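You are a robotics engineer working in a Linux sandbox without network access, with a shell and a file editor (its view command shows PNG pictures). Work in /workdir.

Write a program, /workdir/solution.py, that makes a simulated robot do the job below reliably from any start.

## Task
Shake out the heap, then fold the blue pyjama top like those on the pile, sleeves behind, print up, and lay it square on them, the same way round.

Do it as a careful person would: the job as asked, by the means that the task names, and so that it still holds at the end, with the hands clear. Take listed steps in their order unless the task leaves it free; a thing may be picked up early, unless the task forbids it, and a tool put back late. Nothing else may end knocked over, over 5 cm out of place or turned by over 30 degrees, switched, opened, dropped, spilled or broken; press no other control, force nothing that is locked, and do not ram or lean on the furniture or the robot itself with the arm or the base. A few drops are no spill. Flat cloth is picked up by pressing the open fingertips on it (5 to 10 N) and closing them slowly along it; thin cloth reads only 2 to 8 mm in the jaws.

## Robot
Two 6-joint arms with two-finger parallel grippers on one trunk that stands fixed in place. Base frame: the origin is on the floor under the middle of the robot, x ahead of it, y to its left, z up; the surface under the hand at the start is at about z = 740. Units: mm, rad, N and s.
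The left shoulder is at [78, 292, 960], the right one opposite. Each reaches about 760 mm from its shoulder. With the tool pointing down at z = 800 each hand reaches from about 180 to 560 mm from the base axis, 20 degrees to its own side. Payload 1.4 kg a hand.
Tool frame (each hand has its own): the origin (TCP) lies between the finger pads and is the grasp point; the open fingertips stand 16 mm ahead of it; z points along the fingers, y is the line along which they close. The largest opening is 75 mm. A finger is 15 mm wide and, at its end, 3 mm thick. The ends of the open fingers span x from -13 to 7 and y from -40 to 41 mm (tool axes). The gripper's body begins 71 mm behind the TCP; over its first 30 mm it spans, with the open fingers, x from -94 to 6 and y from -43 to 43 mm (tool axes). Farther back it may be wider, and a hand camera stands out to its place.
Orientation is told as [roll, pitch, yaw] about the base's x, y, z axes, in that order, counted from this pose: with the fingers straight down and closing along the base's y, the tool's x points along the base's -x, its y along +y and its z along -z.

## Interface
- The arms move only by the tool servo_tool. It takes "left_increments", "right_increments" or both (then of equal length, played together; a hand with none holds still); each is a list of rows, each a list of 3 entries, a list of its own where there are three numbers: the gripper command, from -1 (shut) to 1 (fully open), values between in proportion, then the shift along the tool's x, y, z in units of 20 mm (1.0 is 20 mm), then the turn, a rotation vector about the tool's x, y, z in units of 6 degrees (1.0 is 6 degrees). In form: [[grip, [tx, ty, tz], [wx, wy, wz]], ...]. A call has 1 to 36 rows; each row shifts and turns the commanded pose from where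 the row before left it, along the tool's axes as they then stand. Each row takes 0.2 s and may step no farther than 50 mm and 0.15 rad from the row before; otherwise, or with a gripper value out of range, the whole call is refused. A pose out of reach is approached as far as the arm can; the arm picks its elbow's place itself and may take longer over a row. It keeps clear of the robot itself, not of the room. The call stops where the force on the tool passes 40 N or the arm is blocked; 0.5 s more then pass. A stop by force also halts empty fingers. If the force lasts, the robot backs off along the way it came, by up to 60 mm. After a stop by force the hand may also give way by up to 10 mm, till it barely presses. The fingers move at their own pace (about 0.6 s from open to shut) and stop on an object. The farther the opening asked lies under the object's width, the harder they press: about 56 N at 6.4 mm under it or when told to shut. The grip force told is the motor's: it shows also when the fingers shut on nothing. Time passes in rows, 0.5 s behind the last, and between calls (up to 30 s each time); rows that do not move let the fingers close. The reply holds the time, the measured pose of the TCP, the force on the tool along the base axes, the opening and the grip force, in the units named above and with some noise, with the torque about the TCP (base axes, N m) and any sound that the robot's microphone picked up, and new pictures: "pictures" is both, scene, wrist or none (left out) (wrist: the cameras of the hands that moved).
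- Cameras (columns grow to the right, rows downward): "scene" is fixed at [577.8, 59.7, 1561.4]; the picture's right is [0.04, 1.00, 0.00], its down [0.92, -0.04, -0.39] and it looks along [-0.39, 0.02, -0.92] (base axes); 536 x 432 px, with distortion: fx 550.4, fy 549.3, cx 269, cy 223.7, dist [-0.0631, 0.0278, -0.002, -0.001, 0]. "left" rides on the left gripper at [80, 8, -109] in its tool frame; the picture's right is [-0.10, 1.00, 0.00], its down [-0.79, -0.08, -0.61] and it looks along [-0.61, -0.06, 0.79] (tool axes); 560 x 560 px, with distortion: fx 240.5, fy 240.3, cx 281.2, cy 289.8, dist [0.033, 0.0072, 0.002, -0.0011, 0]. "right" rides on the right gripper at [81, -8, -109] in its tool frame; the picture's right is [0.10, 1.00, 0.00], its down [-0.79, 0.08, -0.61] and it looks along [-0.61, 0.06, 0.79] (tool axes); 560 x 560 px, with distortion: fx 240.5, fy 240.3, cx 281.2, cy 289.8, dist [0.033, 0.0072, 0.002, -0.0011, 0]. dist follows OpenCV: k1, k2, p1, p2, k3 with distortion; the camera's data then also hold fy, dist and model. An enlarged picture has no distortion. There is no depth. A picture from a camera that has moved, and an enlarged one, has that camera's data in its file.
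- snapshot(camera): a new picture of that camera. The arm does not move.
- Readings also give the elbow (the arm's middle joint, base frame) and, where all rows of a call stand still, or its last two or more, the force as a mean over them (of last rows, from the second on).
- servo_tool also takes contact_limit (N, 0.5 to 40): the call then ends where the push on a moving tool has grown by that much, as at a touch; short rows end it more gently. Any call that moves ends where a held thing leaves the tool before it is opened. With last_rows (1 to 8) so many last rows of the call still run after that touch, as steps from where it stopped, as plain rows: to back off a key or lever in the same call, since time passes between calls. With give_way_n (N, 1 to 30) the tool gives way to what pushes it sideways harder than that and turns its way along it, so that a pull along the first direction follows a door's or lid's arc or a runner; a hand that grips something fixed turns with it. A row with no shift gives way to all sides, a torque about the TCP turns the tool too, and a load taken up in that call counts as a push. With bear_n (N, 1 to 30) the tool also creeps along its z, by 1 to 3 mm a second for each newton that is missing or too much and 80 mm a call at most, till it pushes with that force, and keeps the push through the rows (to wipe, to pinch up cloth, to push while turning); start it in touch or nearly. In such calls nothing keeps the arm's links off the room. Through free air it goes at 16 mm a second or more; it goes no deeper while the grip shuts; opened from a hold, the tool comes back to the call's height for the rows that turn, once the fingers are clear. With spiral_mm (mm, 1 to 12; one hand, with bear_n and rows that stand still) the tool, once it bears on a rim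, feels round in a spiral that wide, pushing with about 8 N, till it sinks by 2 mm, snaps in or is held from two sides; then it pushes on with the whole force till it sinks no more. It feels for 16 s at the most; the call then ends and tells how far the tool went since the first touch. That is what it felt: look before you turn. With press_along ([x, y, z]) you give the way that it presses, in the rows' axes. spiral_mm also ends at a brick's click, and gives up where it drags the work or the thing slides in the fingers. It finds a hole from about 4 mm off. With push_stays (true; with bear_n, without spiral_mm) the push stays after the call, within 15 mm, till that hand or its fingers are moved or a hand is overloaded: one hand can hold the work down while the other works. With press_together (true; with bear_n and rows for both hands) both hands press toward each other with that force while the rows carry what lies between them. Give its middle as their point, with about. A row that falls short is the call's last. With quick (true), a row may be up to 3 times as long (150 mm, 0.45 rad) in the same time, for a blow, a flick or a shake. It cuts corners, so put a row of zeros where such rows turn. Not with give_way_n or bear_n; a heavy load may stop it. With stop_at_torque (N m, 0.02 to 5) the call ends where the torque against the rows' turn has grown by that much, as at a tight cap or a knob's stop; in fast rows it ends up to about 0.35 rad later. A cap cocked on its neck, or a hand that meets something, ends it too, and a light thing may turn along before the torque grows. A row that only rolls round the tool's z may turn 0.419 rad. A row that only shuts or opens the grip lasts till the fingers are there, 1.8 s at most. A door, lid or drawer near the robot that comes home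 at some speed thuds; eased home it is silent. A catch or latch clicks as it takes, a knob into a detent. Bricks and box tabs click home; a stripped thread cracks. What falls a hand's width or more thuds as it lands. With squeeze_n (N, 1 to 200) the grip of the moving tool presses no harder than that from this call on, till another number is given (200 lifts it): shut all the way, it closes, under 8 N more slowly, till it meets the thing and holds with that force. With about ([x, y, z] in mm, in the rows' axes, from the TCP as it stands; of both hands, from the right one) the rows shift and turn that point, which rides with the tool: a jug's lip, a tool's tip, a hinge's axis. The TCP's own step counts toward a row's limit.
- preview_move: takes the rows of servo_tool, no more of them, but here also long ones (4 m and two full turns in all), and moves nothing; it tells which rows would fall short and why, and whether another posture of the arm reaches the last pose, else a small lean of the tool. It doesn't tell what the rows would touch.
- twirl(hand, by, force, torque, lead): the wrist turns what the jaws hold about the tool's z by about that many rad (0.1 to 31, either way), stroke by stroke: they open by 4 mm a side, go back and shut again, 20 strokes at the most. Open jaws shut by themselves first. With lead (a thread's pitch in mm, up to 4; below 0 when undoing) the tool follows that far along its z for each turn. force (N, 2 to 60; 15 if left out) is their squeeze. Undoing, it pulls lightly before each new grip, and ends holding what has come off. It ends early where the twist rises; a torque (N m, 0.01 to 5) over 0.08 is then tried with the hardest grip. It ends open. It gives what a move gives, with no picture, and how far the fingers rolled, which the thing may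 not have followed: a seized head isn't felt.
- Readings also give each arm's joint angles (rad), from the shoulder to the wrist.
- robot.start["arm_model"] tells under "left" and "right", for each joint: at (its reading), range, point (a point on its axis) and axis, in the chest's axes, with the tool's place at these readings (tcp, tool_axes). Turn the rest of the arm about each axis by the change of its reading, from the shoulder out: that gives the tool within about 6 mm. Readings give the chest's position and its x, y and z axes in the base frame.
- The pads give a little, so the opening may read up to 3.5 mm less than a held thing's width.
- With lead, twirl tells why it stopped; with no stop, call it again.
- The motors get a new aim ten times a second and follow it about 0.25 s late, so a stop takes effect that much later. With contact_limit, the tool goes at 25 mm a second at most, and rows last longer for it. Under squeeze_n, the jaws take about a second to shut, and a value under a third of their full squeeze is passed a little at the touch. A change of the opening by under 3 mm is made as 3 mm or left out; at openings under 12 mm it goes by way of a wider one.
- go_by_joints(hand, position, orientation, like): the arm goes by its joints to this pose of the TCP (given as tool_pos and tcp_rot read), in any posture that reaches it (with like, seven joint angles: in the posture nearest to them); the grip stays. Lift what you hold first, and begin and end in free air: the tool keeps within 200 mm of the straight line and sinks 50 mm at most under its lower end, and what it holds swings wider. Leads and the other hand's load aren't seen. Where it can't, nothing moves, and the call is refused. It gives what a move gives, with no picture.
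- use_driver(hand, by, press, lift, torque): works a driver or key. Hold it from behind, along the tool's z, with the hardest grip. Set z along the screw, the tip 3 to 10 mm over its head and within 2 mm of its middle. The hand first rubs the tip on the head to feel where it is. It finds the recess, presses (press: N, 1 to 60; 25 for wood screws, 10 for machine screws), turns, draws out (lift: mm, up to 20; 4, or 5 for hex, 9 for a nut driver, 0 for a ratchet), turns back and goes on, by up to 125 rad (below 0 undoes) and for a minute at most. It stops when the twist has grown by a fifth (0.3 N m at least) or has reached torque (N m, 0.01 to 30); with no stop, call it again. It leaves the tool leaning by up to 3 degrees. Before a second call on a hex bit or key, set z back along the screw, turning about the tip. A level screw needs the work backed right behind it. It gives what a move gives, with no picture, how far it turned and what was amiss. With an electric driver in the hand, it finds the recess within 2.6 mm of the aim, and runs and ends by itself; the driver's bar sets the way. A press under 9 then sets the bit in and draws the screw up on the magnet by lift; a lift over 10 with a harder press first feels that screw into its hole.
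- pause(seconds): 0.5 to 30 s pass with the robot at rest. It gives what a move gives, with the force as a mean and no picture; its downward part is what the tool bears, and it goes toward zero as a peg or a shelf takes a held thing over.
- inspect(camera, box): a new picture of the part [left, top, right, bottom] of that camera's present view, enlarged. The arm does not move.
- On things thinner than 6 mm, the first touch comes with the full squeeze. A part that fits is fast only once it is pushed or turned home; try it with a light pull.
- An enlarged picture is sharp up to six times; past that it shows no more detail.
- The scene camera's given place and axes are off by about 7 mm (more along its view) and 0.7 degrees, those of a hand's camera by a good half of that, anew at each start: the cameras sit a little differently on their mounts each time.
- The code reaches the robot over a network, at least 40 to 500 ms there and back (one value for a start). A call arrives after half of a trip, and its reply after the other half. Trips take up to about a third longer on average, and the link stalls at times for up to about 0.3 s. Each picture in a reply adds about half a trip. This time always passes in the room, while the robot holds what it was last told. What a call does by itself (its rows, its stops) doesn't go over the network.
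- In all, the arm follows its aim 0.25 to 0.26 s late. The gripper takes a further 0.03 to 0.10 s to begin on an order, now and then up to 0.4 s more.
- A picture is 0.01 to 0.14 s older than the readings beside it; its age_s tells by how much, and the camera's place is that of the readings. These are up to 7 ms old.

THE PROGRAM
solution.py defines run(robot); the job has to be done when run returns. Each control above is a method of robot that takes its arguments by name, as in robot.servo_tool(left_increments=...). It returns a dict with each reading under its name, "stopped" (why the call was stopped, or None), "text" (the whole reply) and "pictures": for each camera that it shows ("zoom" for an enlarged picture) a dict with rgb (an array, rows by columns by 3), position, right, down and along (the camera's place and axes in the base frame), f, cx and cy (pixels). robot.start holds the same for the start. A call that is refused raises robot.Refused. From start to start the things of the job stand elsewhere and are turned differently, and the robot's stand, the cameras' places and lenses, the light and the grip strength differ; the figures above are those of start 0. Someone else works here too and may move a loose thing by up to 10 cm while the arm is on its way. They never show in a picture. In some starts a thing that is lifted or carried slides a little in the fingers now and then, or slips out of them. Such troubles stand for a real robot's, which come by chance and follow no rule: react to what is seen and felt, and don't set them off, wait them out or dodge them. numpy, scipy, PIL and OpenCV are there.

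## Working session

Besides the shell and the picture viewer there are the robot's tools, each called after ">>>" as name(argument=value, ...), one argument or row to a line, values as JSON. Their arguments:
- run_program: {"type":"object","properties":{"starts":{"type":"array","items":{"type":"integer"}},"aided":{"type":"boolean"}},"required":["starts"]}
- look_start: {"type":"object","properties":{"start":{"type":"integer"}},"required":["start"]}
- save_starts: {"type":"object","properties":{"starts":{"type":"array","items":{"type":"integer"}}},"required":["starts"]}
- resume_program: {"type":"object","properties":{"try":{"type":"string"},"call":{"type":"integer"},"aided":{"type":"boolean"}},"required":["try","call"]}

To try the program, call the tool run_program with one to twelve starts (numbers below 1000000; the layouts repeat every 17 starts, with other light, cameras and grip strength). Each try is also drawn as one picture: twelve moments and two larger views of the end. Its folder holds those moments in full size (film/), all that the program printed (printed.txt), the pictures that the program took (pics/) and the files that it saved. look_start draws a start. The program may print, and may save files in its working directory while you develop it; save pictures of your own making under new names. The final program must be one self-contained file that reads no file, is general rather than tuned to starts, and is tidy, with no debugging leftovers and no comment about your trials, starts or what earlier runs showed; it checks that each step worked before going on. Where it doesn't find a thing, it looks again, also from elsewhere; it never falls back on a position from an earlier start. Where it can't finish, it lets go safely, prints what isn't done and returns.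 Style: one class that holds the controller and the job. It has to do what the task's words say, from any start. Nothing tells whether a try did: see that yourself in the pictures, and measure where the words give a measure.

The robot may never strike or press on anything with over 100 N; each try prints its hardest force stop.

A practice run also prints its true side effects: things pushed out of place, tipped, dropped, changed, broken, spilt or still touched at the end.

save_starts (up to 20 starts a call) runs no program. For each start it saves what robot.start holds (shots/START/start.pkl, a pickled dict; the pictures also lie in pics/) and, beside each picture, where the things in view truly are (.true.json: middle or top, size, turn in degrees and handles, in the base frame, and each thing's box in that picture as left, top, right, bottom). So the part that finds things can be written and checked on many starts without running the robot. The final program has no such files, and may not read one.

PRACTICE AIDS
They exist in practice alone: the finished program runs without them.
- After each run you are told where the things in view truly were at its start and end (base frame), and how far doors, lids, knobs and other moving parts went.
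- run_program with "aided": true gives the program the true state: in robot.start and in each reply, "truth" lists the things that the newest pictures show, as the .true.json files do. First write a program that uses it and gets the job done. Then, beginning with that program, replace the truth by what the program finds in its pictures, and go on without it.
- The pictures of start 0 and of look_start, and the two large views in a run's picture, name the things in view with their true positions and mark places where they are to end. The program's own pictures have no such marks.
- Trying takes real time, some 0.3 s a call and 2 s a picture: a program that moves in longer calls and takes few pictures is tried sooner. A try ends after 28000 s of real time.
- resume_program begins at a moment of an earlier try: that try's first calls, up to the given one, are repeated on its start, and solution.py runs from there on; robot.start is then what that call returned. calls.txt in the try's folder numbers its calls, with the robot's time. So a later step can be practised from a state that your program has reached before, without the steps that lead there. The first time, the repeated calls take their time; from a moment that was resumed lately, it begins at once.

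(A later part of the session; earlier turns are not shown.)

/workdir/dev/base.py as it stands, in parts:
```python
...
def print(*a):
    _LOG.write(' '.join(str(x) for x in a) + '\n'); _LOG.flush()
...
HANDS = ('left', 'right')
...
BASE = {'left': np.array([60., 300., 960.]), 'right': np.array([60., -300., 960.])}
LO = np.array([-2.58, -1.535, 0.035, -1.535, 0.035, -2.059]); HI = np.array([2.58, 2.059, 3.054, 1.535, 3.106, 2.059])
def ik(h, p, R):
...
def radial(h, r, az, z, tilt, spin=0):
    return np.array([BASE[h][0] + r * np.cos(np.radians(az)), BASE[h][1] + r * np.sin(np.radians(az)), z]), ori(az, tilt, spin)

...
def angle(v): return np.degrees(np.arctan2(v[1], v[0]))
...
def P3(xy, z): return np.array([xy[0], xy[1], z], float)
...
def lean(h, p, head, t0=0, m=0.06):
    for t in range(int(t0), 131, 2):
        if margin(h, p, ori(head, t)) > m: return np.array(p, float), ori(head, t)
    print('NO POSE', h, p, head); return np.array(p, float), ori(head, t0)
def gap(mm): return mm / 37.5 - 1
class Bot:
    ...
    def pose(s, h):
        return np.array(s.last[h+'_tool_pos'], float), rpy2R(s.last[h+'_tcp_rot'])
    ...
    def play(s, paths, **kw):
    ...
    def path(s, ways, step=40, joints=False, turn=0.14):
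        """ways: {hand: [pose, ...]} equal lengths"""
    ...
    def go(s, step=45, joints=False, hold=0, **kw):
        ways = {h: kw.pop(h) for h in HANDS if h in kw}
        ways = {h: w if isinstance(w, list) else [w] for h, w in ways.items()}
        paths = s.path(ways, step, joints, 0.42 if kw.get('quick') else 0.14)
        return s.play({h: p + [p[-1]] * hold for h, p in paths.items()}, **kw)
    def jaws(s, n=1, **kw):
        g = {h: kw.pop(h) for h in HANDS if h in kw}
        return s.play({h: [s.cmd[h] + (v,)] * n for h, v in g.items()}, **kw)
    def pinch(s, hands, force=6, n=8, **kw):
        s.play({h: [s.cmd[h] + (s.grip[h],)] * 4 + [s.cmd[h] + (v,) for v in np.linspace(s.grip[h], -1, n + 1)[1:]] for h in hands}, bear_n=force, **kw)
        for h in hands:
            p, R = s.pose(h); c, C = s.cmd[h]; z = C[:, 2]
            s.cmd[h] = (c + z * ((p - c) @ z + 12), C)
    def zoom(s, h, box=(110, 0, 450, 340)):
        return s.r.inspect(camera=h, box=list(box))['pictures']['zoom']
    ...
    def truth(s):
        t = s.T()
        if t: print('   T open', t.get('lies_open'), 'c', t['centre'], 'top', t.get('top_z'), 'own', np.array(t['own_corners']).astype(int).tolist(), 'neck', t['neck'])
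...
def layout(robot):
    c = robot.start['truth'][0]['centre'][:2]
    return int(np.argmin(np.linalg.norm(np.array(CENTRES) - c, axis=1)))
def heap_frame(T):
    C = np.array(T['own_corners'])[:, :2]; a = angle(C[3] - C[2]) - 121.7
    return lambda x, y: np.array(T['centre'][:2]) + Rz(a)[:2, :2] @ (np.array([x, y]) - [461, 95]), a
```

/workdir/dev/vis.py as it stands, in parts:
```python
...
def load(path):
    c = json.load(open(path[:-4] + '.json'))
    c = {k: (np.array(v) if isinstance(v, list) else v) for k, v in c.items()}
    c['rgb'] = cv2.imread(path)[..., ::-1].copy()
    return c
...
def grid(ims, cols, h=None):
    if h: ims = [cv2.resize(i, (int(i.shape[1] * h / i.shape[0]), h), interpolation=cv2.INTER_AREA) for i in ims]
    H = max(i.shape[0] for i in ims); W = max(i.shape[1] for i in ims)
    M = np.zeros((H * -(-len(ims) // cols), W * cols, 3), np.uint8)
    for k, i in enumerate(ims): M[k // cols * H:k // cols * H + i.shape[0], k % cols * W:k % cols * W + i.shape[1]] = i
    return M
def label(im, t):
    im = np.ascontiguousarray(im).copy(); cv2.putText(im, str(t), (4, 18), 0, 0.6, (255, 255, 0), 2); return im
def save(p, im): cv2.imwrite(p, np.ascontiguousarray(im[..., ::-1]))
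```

```bash
cd /workdir; cat runs/007_start5/log.txt | cut -c1-230; for s in 4 11 8 14; do grep ' T \|^t.*\[' runs/007_start$s/log.txt | cut -c1-200; echo; done
```

```text
5 -0.4023001581197718
t 3.8 real 4.3  
    left cmd [377. 178. 873.] err [-0.8  1.4  4.8] [ 0.4 -0.4  0.1] F [-1.1, 0.0, 1.1] gap 45.0
    right cmd [490. -22. 873.] err [-5.  -1.5 -1.6] [-0.7  0.3 -0.2] F [3.1, 3.0, 0.6] gap 55.1
t 5.7 real 5.9  
    left cmd [374. 159. 765.] err [4.1 1.7 5.7] [ 0.2 -0.6  0. ] F [-0.6, 1.1, 4.2] gap 45.0
    right cmd [502.  -7. 765.] err [-1.9 -3.9  3.2] [-0.8  0.4 -0.2] F [-3.7, -2.1, 0.5] gap 55.1
t 15.9 real 72.0  ["right hand out of reach, approached as far as the arm can: row 12 (row 12: the arm can't take that pose from this posture; short by 0.0 mm and 0.0 rad)"]
    left cmd [374. 159. 765.] err [12.6 -4.1 -6.4] [-0.2 -3.   0.3] F [-0.7, 1.4, 9.5] gap 2.9
    right cmd [502.  -7. 765.] err [ 8.8  8.1 -7. ] [ 1.6 -1.5  0.1] F [-1.4, -1.0, 6.0] gap 3.1
t 17.7 real 14.6  ["right hand out of reach, approached as far as the arm can: row 3 (row 3: the arm can't take that pose from this posture; short by 11.0 mm and 0.0 rad)"]
    left cmd [374. 189. 865.] err [-6.2 -0.  -8.2] [ 1.   2.7 -0.3] F [-0.6, -1.8, -3.7] gap 2.6
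    right cmd [502. -37. 865.] err [ -6.2   0.5 -30.4] [-1.5  2.3 -0.4] F [0.9, 1.2, -0.3] gap 3.1
   T open 0.25 c [443.0, 74.0, 784.0] top 865.0 own [[357, 67, 742], [433, 74, 741], [513, -46, 837], [366, 173, 838]] neck [539.0, 85.0, 750.0]
t 21.5 real 22.0  
    left cmd [ 430.  200. 1000.] err [-5.6  3.8 -7.7] [-0.5  2.2 -0.7] F [-3.3, -0.3, -4.7] gap 2.6
    right cmd [ 430. -200. 1000.] err [-5.5 -1.  -3.1] [-0.3  0.8  1.6] F [-0.8, 0.2, -3.2] gap 3.1
   T open 0.24 c [430.0, -7.0, 885.0] top 1021.0 own [[359, 70, 742], [478, -104, 742], [419, -214, 977], [448, 198, 978]] neck [451.0, -5.0, 862.0]
t 23.4 real 10.4  
    left cmd [ 430.  300. 1150.] err [ -4.8 -37.3  -1.4] [-7.   1.4 -9.8] F [-0.2, -11.2, -2.2] gap 2.9
    right cmd [ 430. -300. 1150.] err [-10.7  40.8   1.1] [6.4 0.8 9. ] F [0.3, 12.2, -4.1] gap 3.1
   T open 0.19 c [424.0, -15.0, 1091.0] top 1197.0 own [[411, 112, 907], [399, -169, 921], [422, -264, 1131], [449, 244, 1140]] neck [424.0, -9.0, 1079.0]
t 25.7 real 12.7  
    left cmd [ 430.  300. 1150.] err [-12.9 -35.6   4.6] [ -7.5   1.3 -10. ] F [2.4, -11.0, 3.8] gap 2.9
    right cmd [ 430. -300. 1150.] err [-18.1  40.    6.4] [6.8 1.2 9.2] F [3.9, 8.6, 2.8] gap 3.1
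   T open 0.17 c [419.0, -15.0, 1097.0] top 1201.0 own [[413, 113, 913], [405, -171, 926], [415, -263, 1136], [441, 246, 1147]] neck [417.0, -9.0, 1087.0]
t 26.8 real 6.1  
    left cmd [ 430.  340. 1150.] err [-17.4 -63.7   9.9] [-11.7   0.7 -15.4] F [-3.0, -19.1, -3.8] gap 2.9
    right cmd [ 430. -340. 1150.] err [-22.7  67.1   7.6] [10.9  0.9 14.4] F [-2.1, 19.0, -6.2] gap 3.1
   T open 0.18 c [412.0, -16.0, 1105.0] top 1202.0 own [[413, 113, 926], [393, -163, 932], [410, -270, 1137], [436, 252, 1154]] neck [406.0, -10.0, 1097.0]
t 27.9 real 7.0  
    left cmd [ 430.  380. 1150.] err [-26.3 -91.8  16.1] [-16.9   1.2 -19.7] F [-1.9, -27.3, -3.5] gap 2.9
    right cmd [ 430. -380. 1150.] err [-28.3  94.7  12.8] [15.9  1.4 18.6] F [-2.2, 25.6, -4.5] gap 2.9
   T open 0.19 c [405.0, -19.0, 1114.0] top 1206.0 own [[404, 110, 936], [385, -163, 941], [404, -276, 1142], [425, 258, 1161]] neck [398.0, -13.0, 1107.0]
t 30.6 real 14.8  
    left cmd [ 430.  380. 1150.] err [-28.8 -93.6  15.4] [-17.7   2.6 -19.5] F [3.5, -16.6, 5.9] gap 2.9
    right cmd [ 430. -380. 1150.] err [-29.2  94.4  15.1] [16.7  2.8 18.4] F [3.3, 16.7, 5.3] gap 2.9
   T open 0.19 c [403.0, -20.0, 1115.0] top 1208.0 own [[400, 109, 936], [385, -164, 943], [403, -277, 1145], [423, 257, 1160]] neck [395.0, -14.0, 1109.0]
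t 33.0 real 14.4  
    left cmd [650. 380. 950.] err [ -17.5 -100.8    9.3] [-11.3   1.9 -17.2] F [-9.9, -15.7, -0.6] gap 2.6
    right cmd [ 650. -380.  950.] err [-18.3 101.8   9.9] [10.1  1.9 16.6] F [-10.3, 14.1, -2.1] gap 2.9
   T open 0.2 c [637.0, -20.0, 905.0] top 1000.0 own [[606, 109, 742], [617, -179, 742], [635, -272, 939], [658, 249, 951]] neck [632.0, -14.0, 896.0]
t 35.7 real 15.5  
    left cmd [300. 380. 800.] err [-19.3 -93.6   7.9] [-26.1   2.   -5.3] F [4.2, -23.8, 0.6] gap 3.1
    right cmd [ 300. -380.  800.] err [-21.8  94.1   6.4] [25.1  3.5  5.1] F [6.1, 22.8, -3.8] gap 2.9
   T open 0.43 c [307.0, -18.0, 778.0] top 831.0 own [[436, 126, 742], [421, -185, 743], [270, -280, 780], [297, 260, 794]] neck [279.0, -12.0, 751.0]
t 6.9 real 11.4  ["right hand out of reach, approached as far as the arm can: row 8 (row 8: the arm can't take that pose from this posture; short by 0.0 mm and 0.0 rad)"]
   T open 0.11 c [484.0, -87.0, 1017.0] top 1262.0 own [[414, -89, 821], [544, -116, 976], [504, -129, 1205], [522, -72, 810]] neck [500.0, -138.0, 1010.0]
   T open 0.1 c [476.0, -83.0, 1088.0] top 1340.0 own [[457, -125, 881], [525, -91, 1044], [512, -105, 1283], [462, -30, 880]] neck [519.0, -114.0, 1082.0]
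   T open 0.09 c [483.0, -83.0, 1084.0] top 1339.0 own [[468, -125, 876], [533, -91, 1038], [512, -99, 1283], [477, -27, 877]] neck [520.0, -114.0, 1078.0]

   T open 0.12 c [484.0, -64.0, 1078.0] top 1317.0 own [[468, -108, 868], [535, -87, 1025], [488, -98, 1252], [474, 9, 879]] neck [543.0, -106.0, 1079.0]
   T open 0.14 c [480.0, -45.0, 1088.0] top 1325.0 own [[463, -36, 874], [536, -56, 1034], [488, -109, 1261], [447, 79, 909]] neck [544.0, -66.0, 1082.0]
   T open 0.16 c [477.0, -45.0, 1090.0] top 1327.0 own [[492, -31, 872], [536, -63, 1035], [491, -112, 1265], [440, 76, 909]] neck [545.0, -61.0, 1084.0]

   T open 0.11 c [514.0, -73.0, 1166.0] top 1319.0 own [[512, -114, 1096], [527, -84, 1162], [560, -110, 1076], [450, -73, 1000]] neck [507.0, -35.0, 1050.0]
   T open 0.12 c [512.0, -74.0, 1175.0] top 1328.0 own [[519, -130, 1104], [522, -93, 1172], [562, -103, 1083], [453, -92, 1011]] neck [498.0, -28.0, 1059.0]
   T open 0.12 c [521.0, -68.0, 1175.0] top 1329.0 own [[526, -121, 1103], [522, -86, 1170], [581, -89, 1080], [459, -71, 1010]] neck [532.0, -18.0, 1061.0]

   T open 0.11 c [519.0, -74.0, 1180.0] top 1320.0 own [[528, -100, 1091], [539, -88, 1161], [609, -82, 1094], [468, -93, 1023]] neck [548.0, -31.0, 1081.0]
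   T open 0.14 c [499.0, -81.0, 1189.0] top 1333.0 own [[542, -134, 1099], [553, -108, 1176], [574, -66, 1091], [484, -78, 1023]] neck [463.0, -32.0, 1089.0]
   T open 0.15 c [492.0, -74.0, 1188.0] top 1333.0 own [[537, -124, 1098], [546, -99, 1174], [554, -42, 1088], [484, -68, 1022]] neck [464.0, -34.0, 1087.0]
```

```bash
cd /workdir; python3 - <<'E'
import sys; sys.path.insert(0,'dev')
from vis import *
fs=sorted(glob.glob('runs/007_start5/pics/*.png')); print([os.path.basename(f) for f in fs])
sel=[f for f in fs if 'scene' in f][3:]
sel=[sel[i] for i in (0,2,3,-3,-2,-1)]+[f for f in fs if 'left' in f][3:4]+[f for f in fs if 'right' in f][3:4]
sel+=[sorted(glob.glob(f'runs/007_start{s}/pics/*left.png'))[-1] for s in (4,11)]+[sorted(glob.glob(f'runs/007_start{s}/pics/*scene.png'))[-1] for s in (0,10)]
save('tmp/a.png',grid([label(load(f)['rgb'],f[9:].replace('/pics','')) for f in sel],4,h=400))
E
```

```text
['000_left.png', '000_right.png', '000_scene.png', '001_left.png', '001_right.png', '001_scene.png', '002_left.png', '002_right.png', '002_scene.png', '003_left.png', '003_right.png', '003_scene.png', '004_left.png', '004_right.png', '004_scene.png', '005_scene.png', '006_scene.png', '007_scene.png', '008_scene.png', '009_scene.png', '010_scene.png', '011_scene.png', '012_left.png', '012_right.png', '012_scene.png']
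```

View /workdir/tmp/a.png

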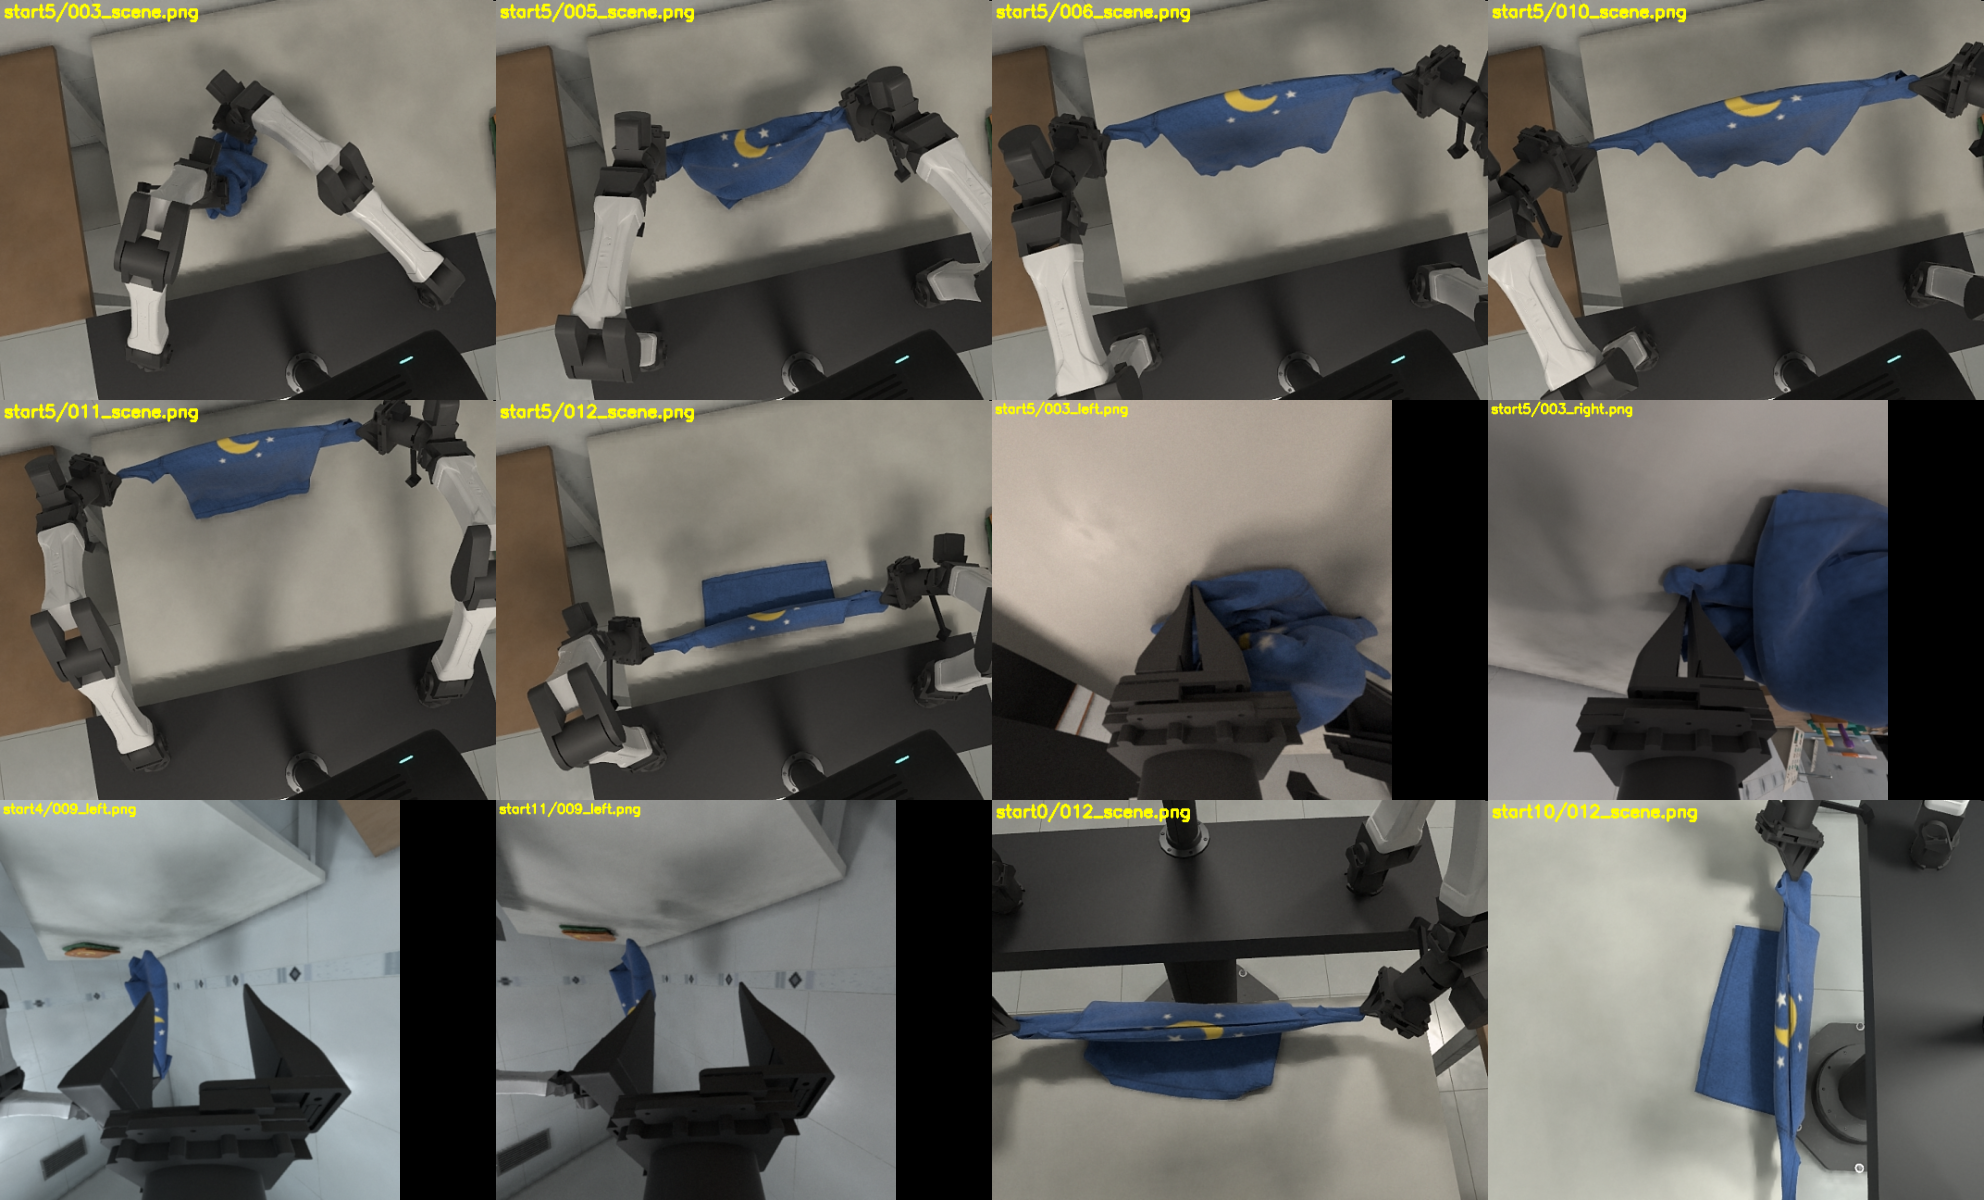

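```bash
cd /workdir
python3 - <<'E'
s=open('dev/base.py').read()
s=s.replace("LO = np.array([-2.58, -1.535, 0.035,","LO = np.array([-2.58, -1.535, 0.6,")
a=s.index("    def pinch("); b=s.index("    def zoom(")
s=s[:a]+'''    def pinch(s, hands, force=6, n=6, pre=4, **kw):
        paths = {}
        for h in hands:
            p, R = s.cmd[h]
            paths[h] = [(p, R, s.grip[h])] * pre + [(p + R[:, 0] * 0.3 * (-1) ** k * (k < n - 1), R, v) for k, v in enumerate(np.linspace(s.grip[h], -1, n + 1)[1:])] + [(p, R, -1)]
        s.play(paths, bear_n=force, **kw)
        for h in hands:
            p, R = s.pose(h); c, C = s.cmd[h]; z = C[:, 2]
            s.cmd[h] = (c + z * ((p - c) @ z + 12), C)
    def take(s, g, width=40, force=6, hover=70, **kw):
        up = lambda g, d: (g[0] + [0, 0, d], g[1])
        for h in g: s.grip[h] = gap(width)
        s.go(**{h: [up(g[h], hover), g[h]] for h in g})
        s.pinch(list(g), force, **kw)
    def shake(s, hands, d, n=3, **kw):
        d = np.array(d, float)
        s.play({h: [(s.cmd[h][0] + k * d, s.cmd[h][1], -1) for k in [1, 0] * n] for h in hands}, quick=True, **kw)
    def release(s, hands, width=35, up=80, **kw):
        s.jaws(1, **{h: gap(width) for h in hands})
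        s.go(**{h: (s.cmd[h][0] + [0, 0, up], s.cmd[h][1]) for h in hands}, **kw)
    def park(s, **kw):
        s.go(left=radial('left', 200, -25, 1110, 32), right=radial('right', 200, 25, 1110, 32), joints=True, **kw)
'''+s[b:]
s+='''
def variant():
    import os, re
    m = re.findall(r'\\d+', os.getcwd()); print(os.getcwd(), os.listdir('.'))
    return m
def own(b):
    T = b.T(); return np.array(T['own_corners'])[:, :2], np.array(T['neck'])[:2]
'''
open('dev/base.py','w').write(s)
E
cat dev/base.py > solution.py; cat >> solution.py <<'E'

def both(x, z, w, t, y=0, head=15):
    return dict(left=lean('left', [x, y + w / 2, z], -head, t), right=lean('right', [x, y - w / 2, z], head, t))
def seq(*ps): return {h: [p[h] for p in ps] for h in HANDS}

def run(robot):
    b = Bot(robot); L = layout(robot); F, a = heap_frame(b.T()); print(L, a); variant()
    pR, pL = F(528, 10), F(398, 176)
    b.take(dict(right=lean('right', P3(pR, 762), a + 50, 10), left=lean('left', P3(pL, 762), a - 100, 10)), width=50, hover=110)
    b.go(**{h: (b.cmd[h][0] + [0, 0, 110], b.cmd[h][1]) for h in HANDS})
    b.go(**seq(both(450, 1000, 400, 30), both(450, 1100, 490, 40))); b.truth()
    b.shake(HANDS, [0, 0, -80], 2)
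    b.go(**seq(both(620, 1020, 490, 55), both(560, 900, 490, 40), both(420, 810, 490, 20), both(330, 775, 480, 5)), step=40, pictures='scene'); b.truth()
    b.release(HANDS); b.park(pictures='both'); b.truth()
    C, n = own(b)
    u = (C[0] - C[1]) / np.linalg.norm(C[0] - C[1]); v = np.array([u[1], -u[0]]); th = angle(v)
    if L in (0, 5, 10, 8, 6, 12):
        b.take(dict(left=lean('left', P3(C[0] - 15 * u, 760), th, 5), right=lean('right', P3(C[1] + 15 * u, 760), th, 5)), pictures='wrist')
        w = np.linalg.norm(C[0] - C[1]) - 50
        b.go(**seq(both(500, 900, w, 30, head=0), both(400, 1200, w, 55, head=0)), pictures='scene'); b.truth()
        b.shake(HANDS, [0, 0, -80] if L in (0, 5, 6) else [80, 0, 0], 2, pictures='scene'); b.truth()
        b.go(**seq(both(270, 1130, w, 45, head=0), both(330, 1000, w, 35, head=0), both(480, 860, w, 25, head=0), both(620, 770, w, 30, head=0)), step=40, pictures='scene'); b.truth()
    else:
        b.take(dict(left=lean('left', P3(n + 75 * u - 12 * v, 760), th, 0), right=lean('right', P3(n - 75 * u - 12 * v, 760), th, 0)), pictures='wrist')
        w = 150
        b.go(**seq(both(380, 900, w, 10, head=0), both(450, 1170, w, 50, head=0)), pictures='scene'); b.truth()
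        b.shake(HANDS, [0, 0, -80], 2, pictures='scene'); b.truth()
        b.go(**seq(both(600, 1100, w, 70, head=0), both(540, 980, w, 45, head=0), both(400, 850, w, 15, head=0), both(270, 770, w, 0, head=0)), step=40, pictures='scene'); b.truth()
    b.release(HANDS); b.park(pictures='both'); b.truth()
E
```

```text
(no output)
```

>>> run_program(
  starts=[0,5,10,8,6,12,13,4,11,14,15,3],
  aided=true,
)

```text
start 0: the program ran to its end; ended at 42 s after 17 calls; force stops 0; side effects: none; picture: runs/008_start0/film.png
truly, at the start (base frame, mm): blue pyjama top middle [461.0, 95.0, 771.0], its own corners (two of the hem, then the upper outer ends) [[383.0, 87.0, 741.0], [456.0, 97.0, 742.0], [514.0, -6.0, 741.0], [406.0, 169.0, 741.0]], the middle of its top edge [546.0, 72.0, 745.0], 20% lying open
truly, at the end (base frame, mm): blue pyjama top middle [461.0, 95.0, 771.0], its own corners (two of the hem, then the upper outer ends) [[383.0, 87.0, 741.0], [456.0, 97.0, 742.0], [514.0, -6.0, 741.0], [406.0, 169.0, 741.0]], the middle of its top edge [546.0, 72.0, 745.0], 20% lying open

start 5: the program ran to its end; ended at 39 s after 17 calls; force stops 0; side effects: none; picture: runs/008_start5/film.png
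truly, at the start (base frame, mm): blue pyjama top middle [436.0, 78.0, 771.0], its own corners (two of the hem, then the upper outer ends) [[358.0, 70.0, 741.0], [431.0, 80.0, 742.0], [488.0, -23.0, 741.0], [381.0, 153.0, 741.0]], the middle of its top edge [521.0, 55.0, 745.0], 20% lying open
truly, at the end (base frame, mm): blue pyjama top middle [436.0, 78.0, 771.0], its own corners (two of the hem, then the upper outer ends) [[358.0, 70.0, 741.0], [431.0, 80.0, 742.0], [488.0, -23.0, 741.0], [381.0, 153.0, 741.0]], the middle of its top edge [521.0, 55.0, 745.0], 20% lying open

start 10: the program ran to its end; ended at 37 s after 17 calls; force stops 0; side effects: none; picture: runs/008_start10/film.png
truly, at the start (base frame, mm): blue pyjama top middle [433.0, 95.0, 771.0], its own corners (two of the hem, then the upper outer ends) [[355.0, 85.0, 741.0], [427.0, 97.0, 742.0], [487.0, -5.0, 741.0], [376.0, 168.0, 741.0]], the middle of its top edge [519.0, 74.0, 745.0], 20% lying open
truly, at the end (base frame, mm): blue pyjama top middle [433.0, 95.0, 771.0], its own corners (two of the hem, then the upper outer ends) [[355.0, 85.0, 741.0], [427.0, 97.0, 742.0], [487.0, -5.0, 741.0], [376.0, 168.0, 741.0]], the middle of its top edge [519.0, 74.0, 745.0], 20% lying open

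start 8: the program ran to its end; ended at 61 s after 17 calls; force stops 0; side effects: none; picture: runs/008_start8/film.png
truly, at the start (base frame, mm): blue pyjama top middle [493.0, 34.0, 771.0], its own corners (two of the hem, then the upper outer ends) [[421.0, 4.0, 741.0], [488.0, 35.0, 742.0], [572.0, -48.0, 741.0], [419.0, 90.0, 741.0]], the middle of its top edge [582.0, 36.0, 745.0], 21% lying open
truly, at the end (base frame, mm): blue pyjama top middle [484.0, -3.0, 746.0], its own corners (two of the hem, then the upper outer ends) [[633.0, 137.0, 744.0], [606.0, -147.0, 742.0], [412.0, -169.0, 741.0], [410.0, 151.0, 751.0]], the middle of its top edge [291.0, -12.0, 742.0], 80% lying open

start 6: the program ran to its end; ended at 47 s after 17 calls; force stops 0; side effects: none; picture: runs/008_start6/film.png
truly, at the start (base frame, mm): blue pyjama top middle [521.0, 175.0, 771.0], its own corners (two of the hem, then the upper outer ends) [[443.0, 182.0, 741.0], [516.0, 178.0, 742.0], [553.0, 66.0, 741.0], [481.0, 259.0, 741.0]], the middle of its top edge [600.0, 136.0, 745.0], 21% lying open
truly, at the end (base frame, mm): blue pyjama top middle [546.0, 175.0, 760.0], its own corners (two of the hem, then the upper outer ends) [[441.0, 178.0, 741.0], [546.0, 148.0, 742.0], [629.0, 71.0, 741.0], [490.0, 267.0, 741.0]], the middle of its top edge [655.0, 166.0, 746.0], 27% lying open

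start 12: the program ran to its end; ended at 64 s after 17 calls; force stops 0; side effects: none; picture: runs/008_start12/film.png
truly, at the start (base frame, mm): blue pyjama top middle [547.0, 114.0, 771.0], its own corners (two of the hem, then the upper outer ends) [[469.0, 103.0, 741.0], [541.0, 116.0, 742.0], [603.0, 16.0, 741.0], [488.0, 186.0, 741.0]], the middle of its top edge [633.0, 95.0, 745.0], 20% lying open
truly, at the end (base frame, mm): blue pyjama top middle [455.0, 29.0, 749.0], its own corners (two of the hem, then the upper outer ends) [[645.0, 106.0, 742.0], [623.0, -118.0, 742.0], [294.0, -111.0, 741.0], [345.0, 218.0, 750.0]], the middle of its top edge [446.0, 46.0, 742.0], 65% lying open

start 13: the program ran to its end; ended at 43 s after 17 calls; force stops 0; side effects: none; picture: runs/008_start13/film.png
truly, at the start (base frame, mm): blue pyjama top middle [455.0, 94.0, 771.0], its own corners (two of the hem, then the upper outer ends) [[377.0, 92.0, 741.0], [450.0, 96.0, 742.0], [499.0, -11.0, 741.0], [407.0, 173.0, 741.0]], the middle of its top edge [538.0, 63.0, 745.0], 21% lying open
truly, at the end (base frame, mm): blue pyjama top middle [455.0, 94.0, 771.0], its own corners (two of the hem, then the upper outer ends) [[377.0, 92.0, 741.0], [450.0, 96.0, 742.0], [499.0, -11.0, 741.0], [407.0, 173.0, 741.0]], the middle of its top edge [538.0, 63.0, 745.0], 21% lying open

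start 4: the program ran to its end; ended at 40 s after 17 calls; force stops 0; side effects: none; picture: runs/008_start4/film.png
truly, at the start (base frame, mm): blue pyjama top middle [475.0, 56.0, 771.0], its own corners (two of the hem, then the upper outer ends) [[398.0, 42.0, 741.0], [470.0, 58.0, 742.0], [536.0, -40.0, 741.0], [414.0, 126.0, 741.0]], the middle of its top edge [562.0, 40.0, 745.0], 21% lying open
truly, at the end (base frame, mm): blue pyjama top middle [475.0, 56.0, 771.0], its own corners (two of the hem, then the upper outer ends) [[398.0, 42.0, 741.0], [470.0, 58.0, 742.0], [536.0, -40.0, 741.0], [414.0, 126.0, 741.0]], the middle of its top edge [562.0, 40.0, 745.0], 21% lying open

start 11: the program ran to its end; ended at 49 s after 17 calls; force stops 0; side effects: none; picture: runs/008_start11/film.png
truly, at the start (base frame, mm): blue pyjama top middle [452.0, 57.0, 771.0], its own corners (two of the hem, then the upper outer ends) [[374.0, 61.0, 741.0], [447.0, 60.0, 742.0], [489.0, -50.0, 741.0], [409.0, 140.0, 741.0]], the middle of its top edge [533.0, 22.0, 745.0], 21% lying open
truly, at the end (base frame, mm): blue pyjama top middle [445.0, 60.0, 765.0], its own corners (two of the hem, then the upper outer ends) [[368.0, 68.0, 741.0], [447.0, 63.0, 744.0], [470.0, -50.0, 741.0], [409.0, 140.0, 741.0]], the middle of its top edge [531.0, 17.0, 746.0], 21% lying open

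start 14: the program ran to its end; ended at 52 s after 17 calls; force stops 0; side effects: none; picture: runs/008_start14/film.png
truly, at the start (base frame, mm): blue pyjama top middle [373.0, 100.0, 771.0], its own corners (two of the hem, then the upper outer ends) [[295.0, 90.0, 741.0], [367.0, 102.0, 742.0], [428.0, 1.0, 741.0], [315.0, 173.0, 741.0]], the middle of its top edge [459.0, 79.0, 745.0], 20% lying open
truly, at the end (base frame, mm): blue pyjama top middle [406.0, 1.0, 757.0], its own corners (two of the hem, then the upper outer ends) [[499.0, 85.0, 743.0], [507.0, -56.0, 761.0], [462.0, -65.0, 752.0], [442.0, 161.0, 746.0]], the middle of its top edge [351.0, -11.0, 765.0], 39% lying open

start 15: the program ran to its end; ended at 55 s after 17 calls; force stops 0; side effects: none; picture: runs/008_start15/film.png
truly, at the start (base frame, mm): blue pyjama top middle [399.0, 142.0, 771.0], its own corners (two of the hem, then the upper outer ends) [[324.0, 163.0, 741.0], [395.0, 146.0, 742.0], [411.0, 29.0, 741.0], [375.0, 232.0, 741.0]], the middle of its top edge [470.0, 90.0, 745.0], 20% lying open
truly, at the end (base frame, mm): blue pyjama top middle [521.0, 33.0, 758.0], its own corners (two of the hem, then the upper outer ends) [[503.0, 150.0, 741.0], [501.0, -167.0, 742.0], [646.0, 115.0, 747.0], [496.0, 114.0, 768.0]], the middle of its top edge [431.0, 88.0, 752.0], 34% lying open

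start 3: the program ran to its end; ended at 43 s after 17 calls; force stops 0; side effects: none; picture: runs/008_start3/film.png
truly, at the start (base frame, mm): blue pyjama top middle [360.0, 139.0, 771.0], its own corners (two of the hem, then the upper outer ends) [[291.0, 101.0, 741.0], [354.0, 139.0, 742.0], [447.0, 66.0, 741.0], [280.0, 186.0, 741.0]], the middle of its top edge [447.0, 151.0, 745.0], 21% lying open
truly, at the end (base frame, mm): blue pyjama top middle [360.0, 138.0, 771.0], its own corners (two of the hem, then the upper outer ends) [[291.0, 101.0, 741.0], [354.0, 138.0, 742.0], [447.0, 66.0, 741.0], [280.0, 186.0, 741.0]], the middle of its top edge [448.0, 150.0, 745.0], 21% lying open
```

```bash
cd /workdir; head -14 runs/008_start5/log.txt | cut -c1-230; echo; cat runs/008_start8/log.txt | cut -c1-200 | grep -v 'cmd'; head -12 runs/008_start0/log.txt | cut -c1-230
```

```text
5 -0.4023001581197718
/workdir/runs/008_start5 ['log.txt', '.link', 'solution.py', 'printed.txt', 'pics']
t 3.5 real 2.6  ["right hand out of reach, approached as far as the arm can: row 13 (row 13: the arm can't take that pose from this posture; short by 7.0 mm and 0.017 rad)"]
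    left cmd [374. 159. 762.] err [ -1.2   0.7 115.2] [ 0.3 -0.6  0.2] F [0.1, -0.8, 1.6] gap 49.9
    right cmd [502.  -7. 762.] err [-10.1  -2.3 112.6] [-0.8  0.9 -1.7] F [-0.8, 0.0, 0.6] gap 49.9
t 6.7 real 2.9  
    right cmd [492. -10. 875.] err [  6.5   4.4 -18.3] [ 0.4 -0.7  0.3] F [-1.3, -1.6, -0.6] gap 0.0
    left cmd [372. 160. 877.] err [  1.1  -3.5 -20.2] [-0.2  0.1 -0.2] F [0.7, 0.3, 1.1] gap 0.0
t 7.7 real 1.5  ["right hand out of reach, approached as far as the arm can: row 1 (row 1: the arm can't take that pose from this posture; short by 24.0 mm and 0.0 rad)"]
    left cmd [372. 155. 955.] err [ -2.5   5.  -76.6] [ 0.5  1.6 -0. ] F [0.0, -0.4, -3.8] gap 0.0
    right cmd [497.  -5. 954.] err [  5.9   1.3 -79. ] [ 1.6 -2.4  0.3] F [-3.7, -2.8, 0.4] gap 0.0
t 11.3 real 3.3  
    left cmd [ 450.  245. 1100.] err [ 2.3 -0.6  2.6] [-0.5 -0.2  0.3] F [-0.5, 0.3, -4.6] gap 0.0
    right cmd [ 450. -245. 1100.] err [  4.    3.1 -10.6] [-1.   2.4 -0.1] F [-3.0, 1.0, -5.2] gap 0.0

8 16.25077910900636
/workdir/runs/008_start8 ['log.txt', '.link', 'solution.py', 'printed.txt', 'pics']
t 3.5 real 6.1  
t 14.8 real 83.0  ['right hand out of reach, approached as far as the arm can: row 11 (row 11: the arm is stretched; short by 0.0 mm and 0.0 rad)']
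t 15.6 real 6.4  ['right hand out of reach, approached as far as the arm can: row 1 (row 1: the arm is stretched; short by 25.0 mm and 0.0 rad)']
t 18.9 real 20.0  
   T open 0.19 c [468.0, 2.0, 994.0] top 1099.0 own [[453, 138, 808], [443, -154, 814], [483, -225, 1049], [479, 230, 1083]] neck [471.0, 9.0, 982.0]
t 20.4 real 6.7  
t 24.5 real 21.8  
   T open 0.48 c [381.0, -18.0, 753.0] top 789.0 own [[489, 109, 741], [446, -190, 742], [324, -242, 750], [356, 220, 760]] neck [389.0, -13.0, 746.0]
t 26.0 real 8.4  ["right hand out of reach, approached as far as the arm can: row 1 (row 1: the arm can't take that pose from this posture; short by 0.0 mm and 0.052 rad)"]
t 27.0 real 3.6  
t 29.0 real 6.8  
   T open 0.49 c [378.0, -28.0, 751.0] top 790.0 own [[484, 107, 741], [446, -193, 742], [325, -241, 741], [355, 195, 756]] neck [390.0, -21.0, 746.0]
t 32.1 real 2.5  
t 45.3 real 61.5  
t 48.5 real 17.0  
   T open 0.22 c [404.0, -12.0, 1013.0] top 1198.0 own [[423, 125, 1151], [434, -155, 1141], [408, -160, 908], [420, 146, 901]] neck [374.0, -33.0, 829.0]
t 50.0 real 6.8  
   T open 0.16 c [407.0, -11.0, 1018.0] top 1202.0 own [[423, 121, 1162], [442, -151, 1145], [398, -154, 910], [436, 143, 912]] neck [406.0, -29.0, 833.0]
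t 54.6 real 21.4  
   T open 0.79 c [484.0, -3.0, 746.0] top 775.0 own [[631, 135, 744], [610, -150, 741], [410, -169, 741], [409, 152, 751]] neck [290.0, -12.0, 742.0]
t 56.5 real 8.3  
t 57.6 real 3.9  
t 60.9 real 3.6  
   T open 0.8 c [484.0, -3.0, 746.0] top 773.0 own [[633, 137, 744], [606, -147, 742], [412, -169, 741], [410, 151, 751]] neck [291.0, -12.0, 742.0]
0 -0.019486287041331707
/workdir/runs/008_start0 ['log.txt', '.link', 'solution.py', 'printed.txt', 'pics']
t 3.4 real 2.9  ["right hand out of reach, approached as far as the arm can: row 13 (row 13: the arm can't take that pose from this posture; short by 18.0 mm and 0.052 rad)"]
    left cmd [398. 176. 762.] err [ -0.6   0.4 112.4] [0.6 0.  0.2] F [-4.1, 0.3, -0.1] gap 50.1
    right cmd [528.  10. 762.] err [-11.7   0.4 123.8] [ 0.5 -0.8 -3. ] F [-6.5, -4.3, -0.5] gap 50.1
t 6.6 real 3.5  
    right cmd [516.  10. 886.] err [ -0.5  -0.6 -34.2] [-1.5  2.2  0.2] F [-0.3, -0.1, -1.3] gap 0.0
    left cmd [397. 176. 874.] err [  2.1  -3.6 -18.3] [-0.5 -0.7 -0.2] F [-3.4, 1.0, 2.0] gap 0.0
t 7.5 real 1.2  ["right hand out of reach, approached as far as the arm can: row 1 (row 1: the arm can't take that pose from this posture; short by 35.0 mm and 0.0 rad)"]
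    left cmd [396. 171. 954.] err [  0.1   3.7 -74.9] [ 0.2  1.  -0.2] F [-0.9, 0.9, -3.4] gap 0.0
    right cmd [527.  22. 955.] err [ -11.7  -11.8 -103.7] [-1.6  2.3  0.2] F [-1.3, -0.6, 0.6] gap 0.0
t 11.3 real 3.8  
```

```bash
cd /workdir; python3 - <<'E'
import sys; sys.path.insert(0,'dev')
from vis import *
from base import *
import builtins
for p,hd in [((502,-7,762),49.6),((528,10,762),50)]:
    g=lean('right',p,hd,10); 
    for dz in (0,110): builtins.print(np.round(ik('right',g[0]+[0,0,dz],g[1]),2), np.degrees(np.arccos(-g[1][2,2])))
fs=sorted(glob.glob('runs/008_start8/pics/*.png'))[3:]; builtins.print([os.path.basename(f) for f in fs])
sel=[f for f in fs if 'scene' in f]+fs[-3:-1]
save('tmp/a.png',grid([label(load(f)['rgb'],f[9:].replace('/pics','')) for f in sel],4,h=400))
E
```

```text
[0.59 1.21 0.78 0.91 1.64 0.27] 14.0Traceback (most recent call last):
  File "<stdin>", line 7, in <module>
    return _wrapfunc(a, 'round', decimals=decimals, out=out)
    return _wrapit(obj, method, *args, **kwds)
    result = getattr(arr, method)(*args, **kwds)
TypeError: unsupported operand type(s) for *: 'NoneType' and 'float'
```

View /workdir/tmp/a.png

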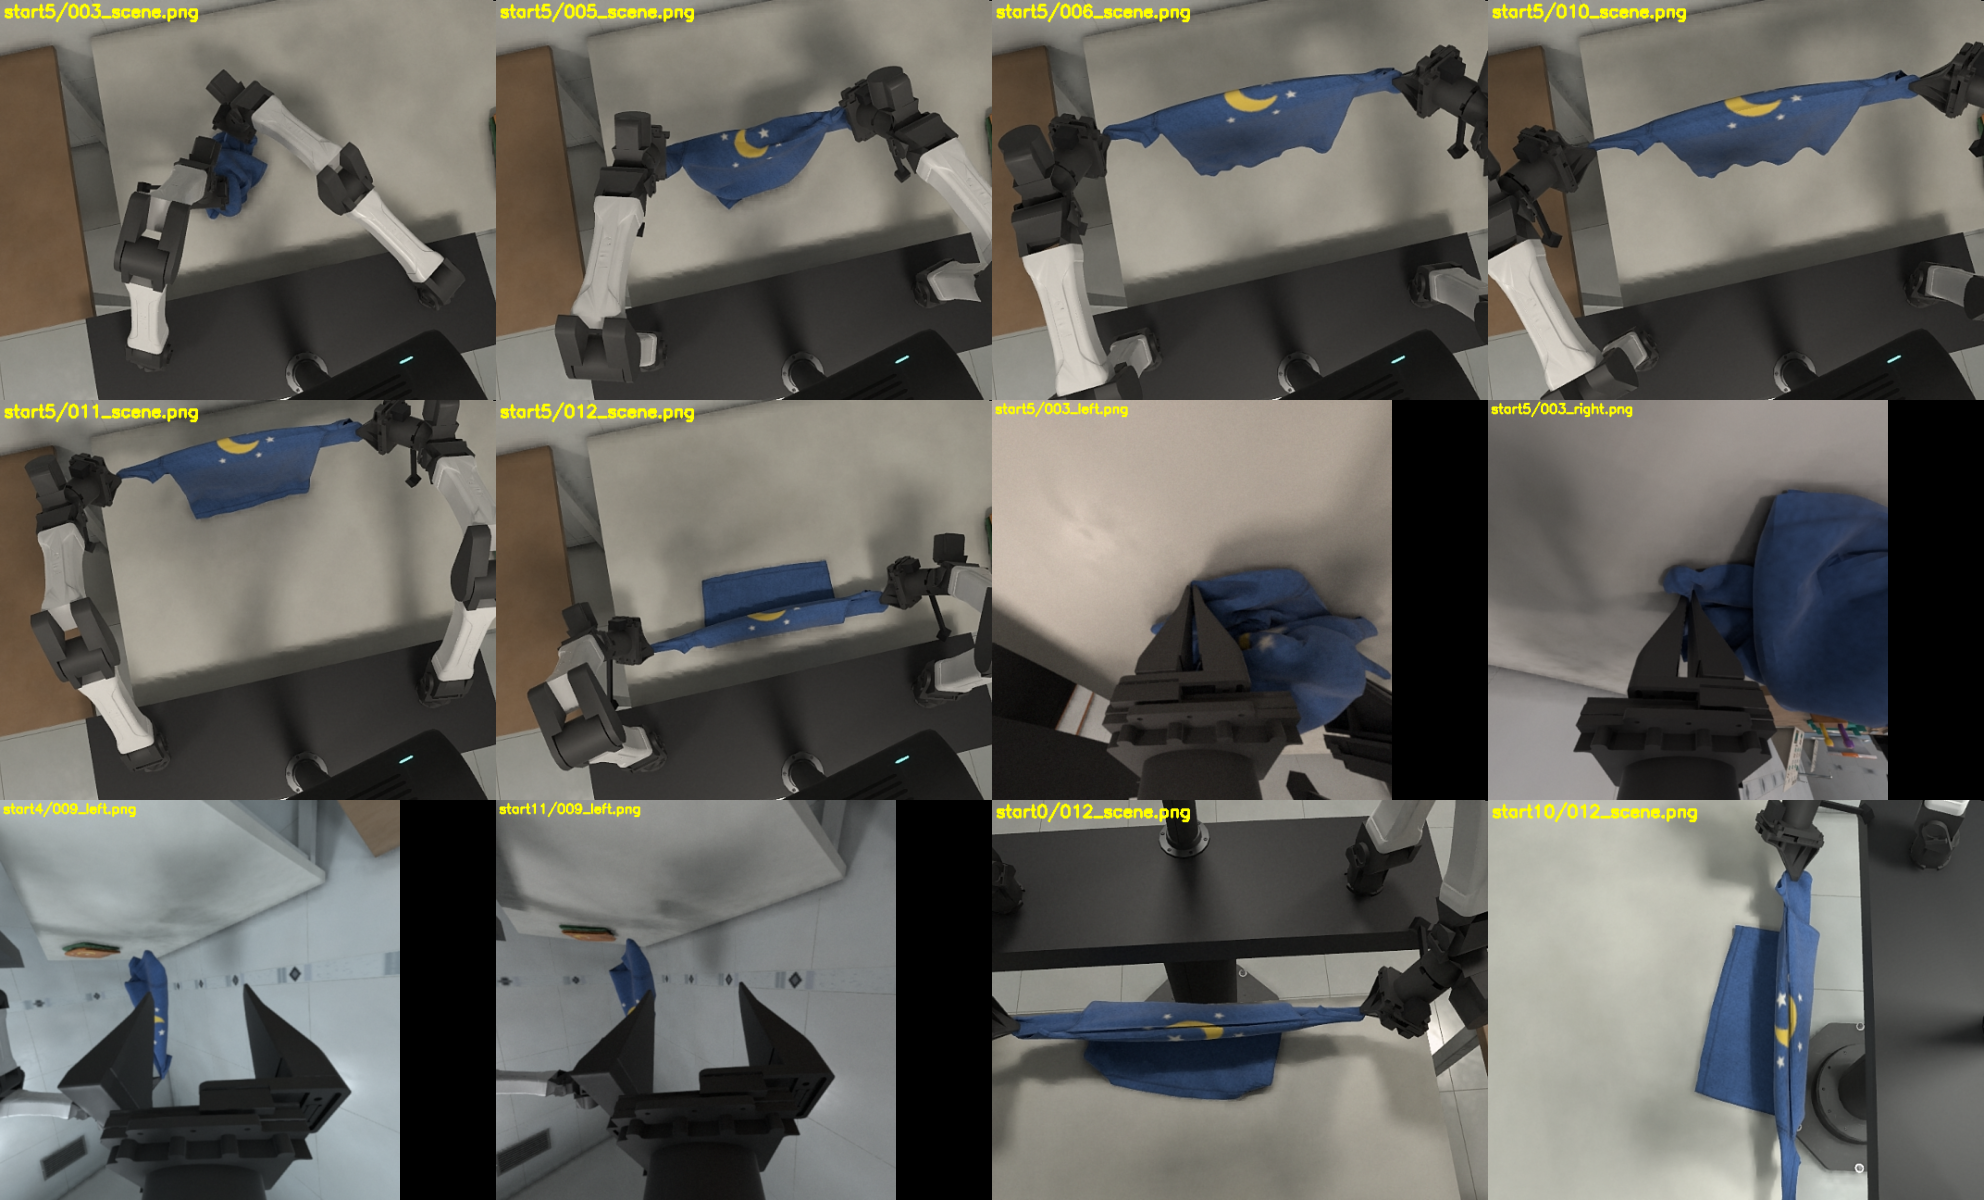

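```bash
cd /workdir; cat > dev/show.py <<'E'
import sys; sys.path.insert(0,'dev')
from vis import *
# usage: show.py cols height pattern[:slice] ...
cols,h=int(sys.argv[1]),int(sys.argv[2]); sel=[]
for a in sys.argv[3:]:
    pat,_,sl=a.partition('@'); fs=sorted(glob.glob('runs/'+pat))
    if sl: fs=eval('np.atleast_1d(np.array(fs)[%s])'%sl)
    sel+=list(fs)
save('tmp/a.png',grid([label(cv2.imread(f)[...,::-1],f[9:].replace('/pics','').replace('.png','').replace('start','')) for f in sel],cols,h=h))
E
python3 dev/show.py 4 380 '008_start8/pics/*scene.png@1:' '008_start8/pics/*left.png@-1' '008_start8/pics/*right.png@-1'
```

```text
(no output)
```

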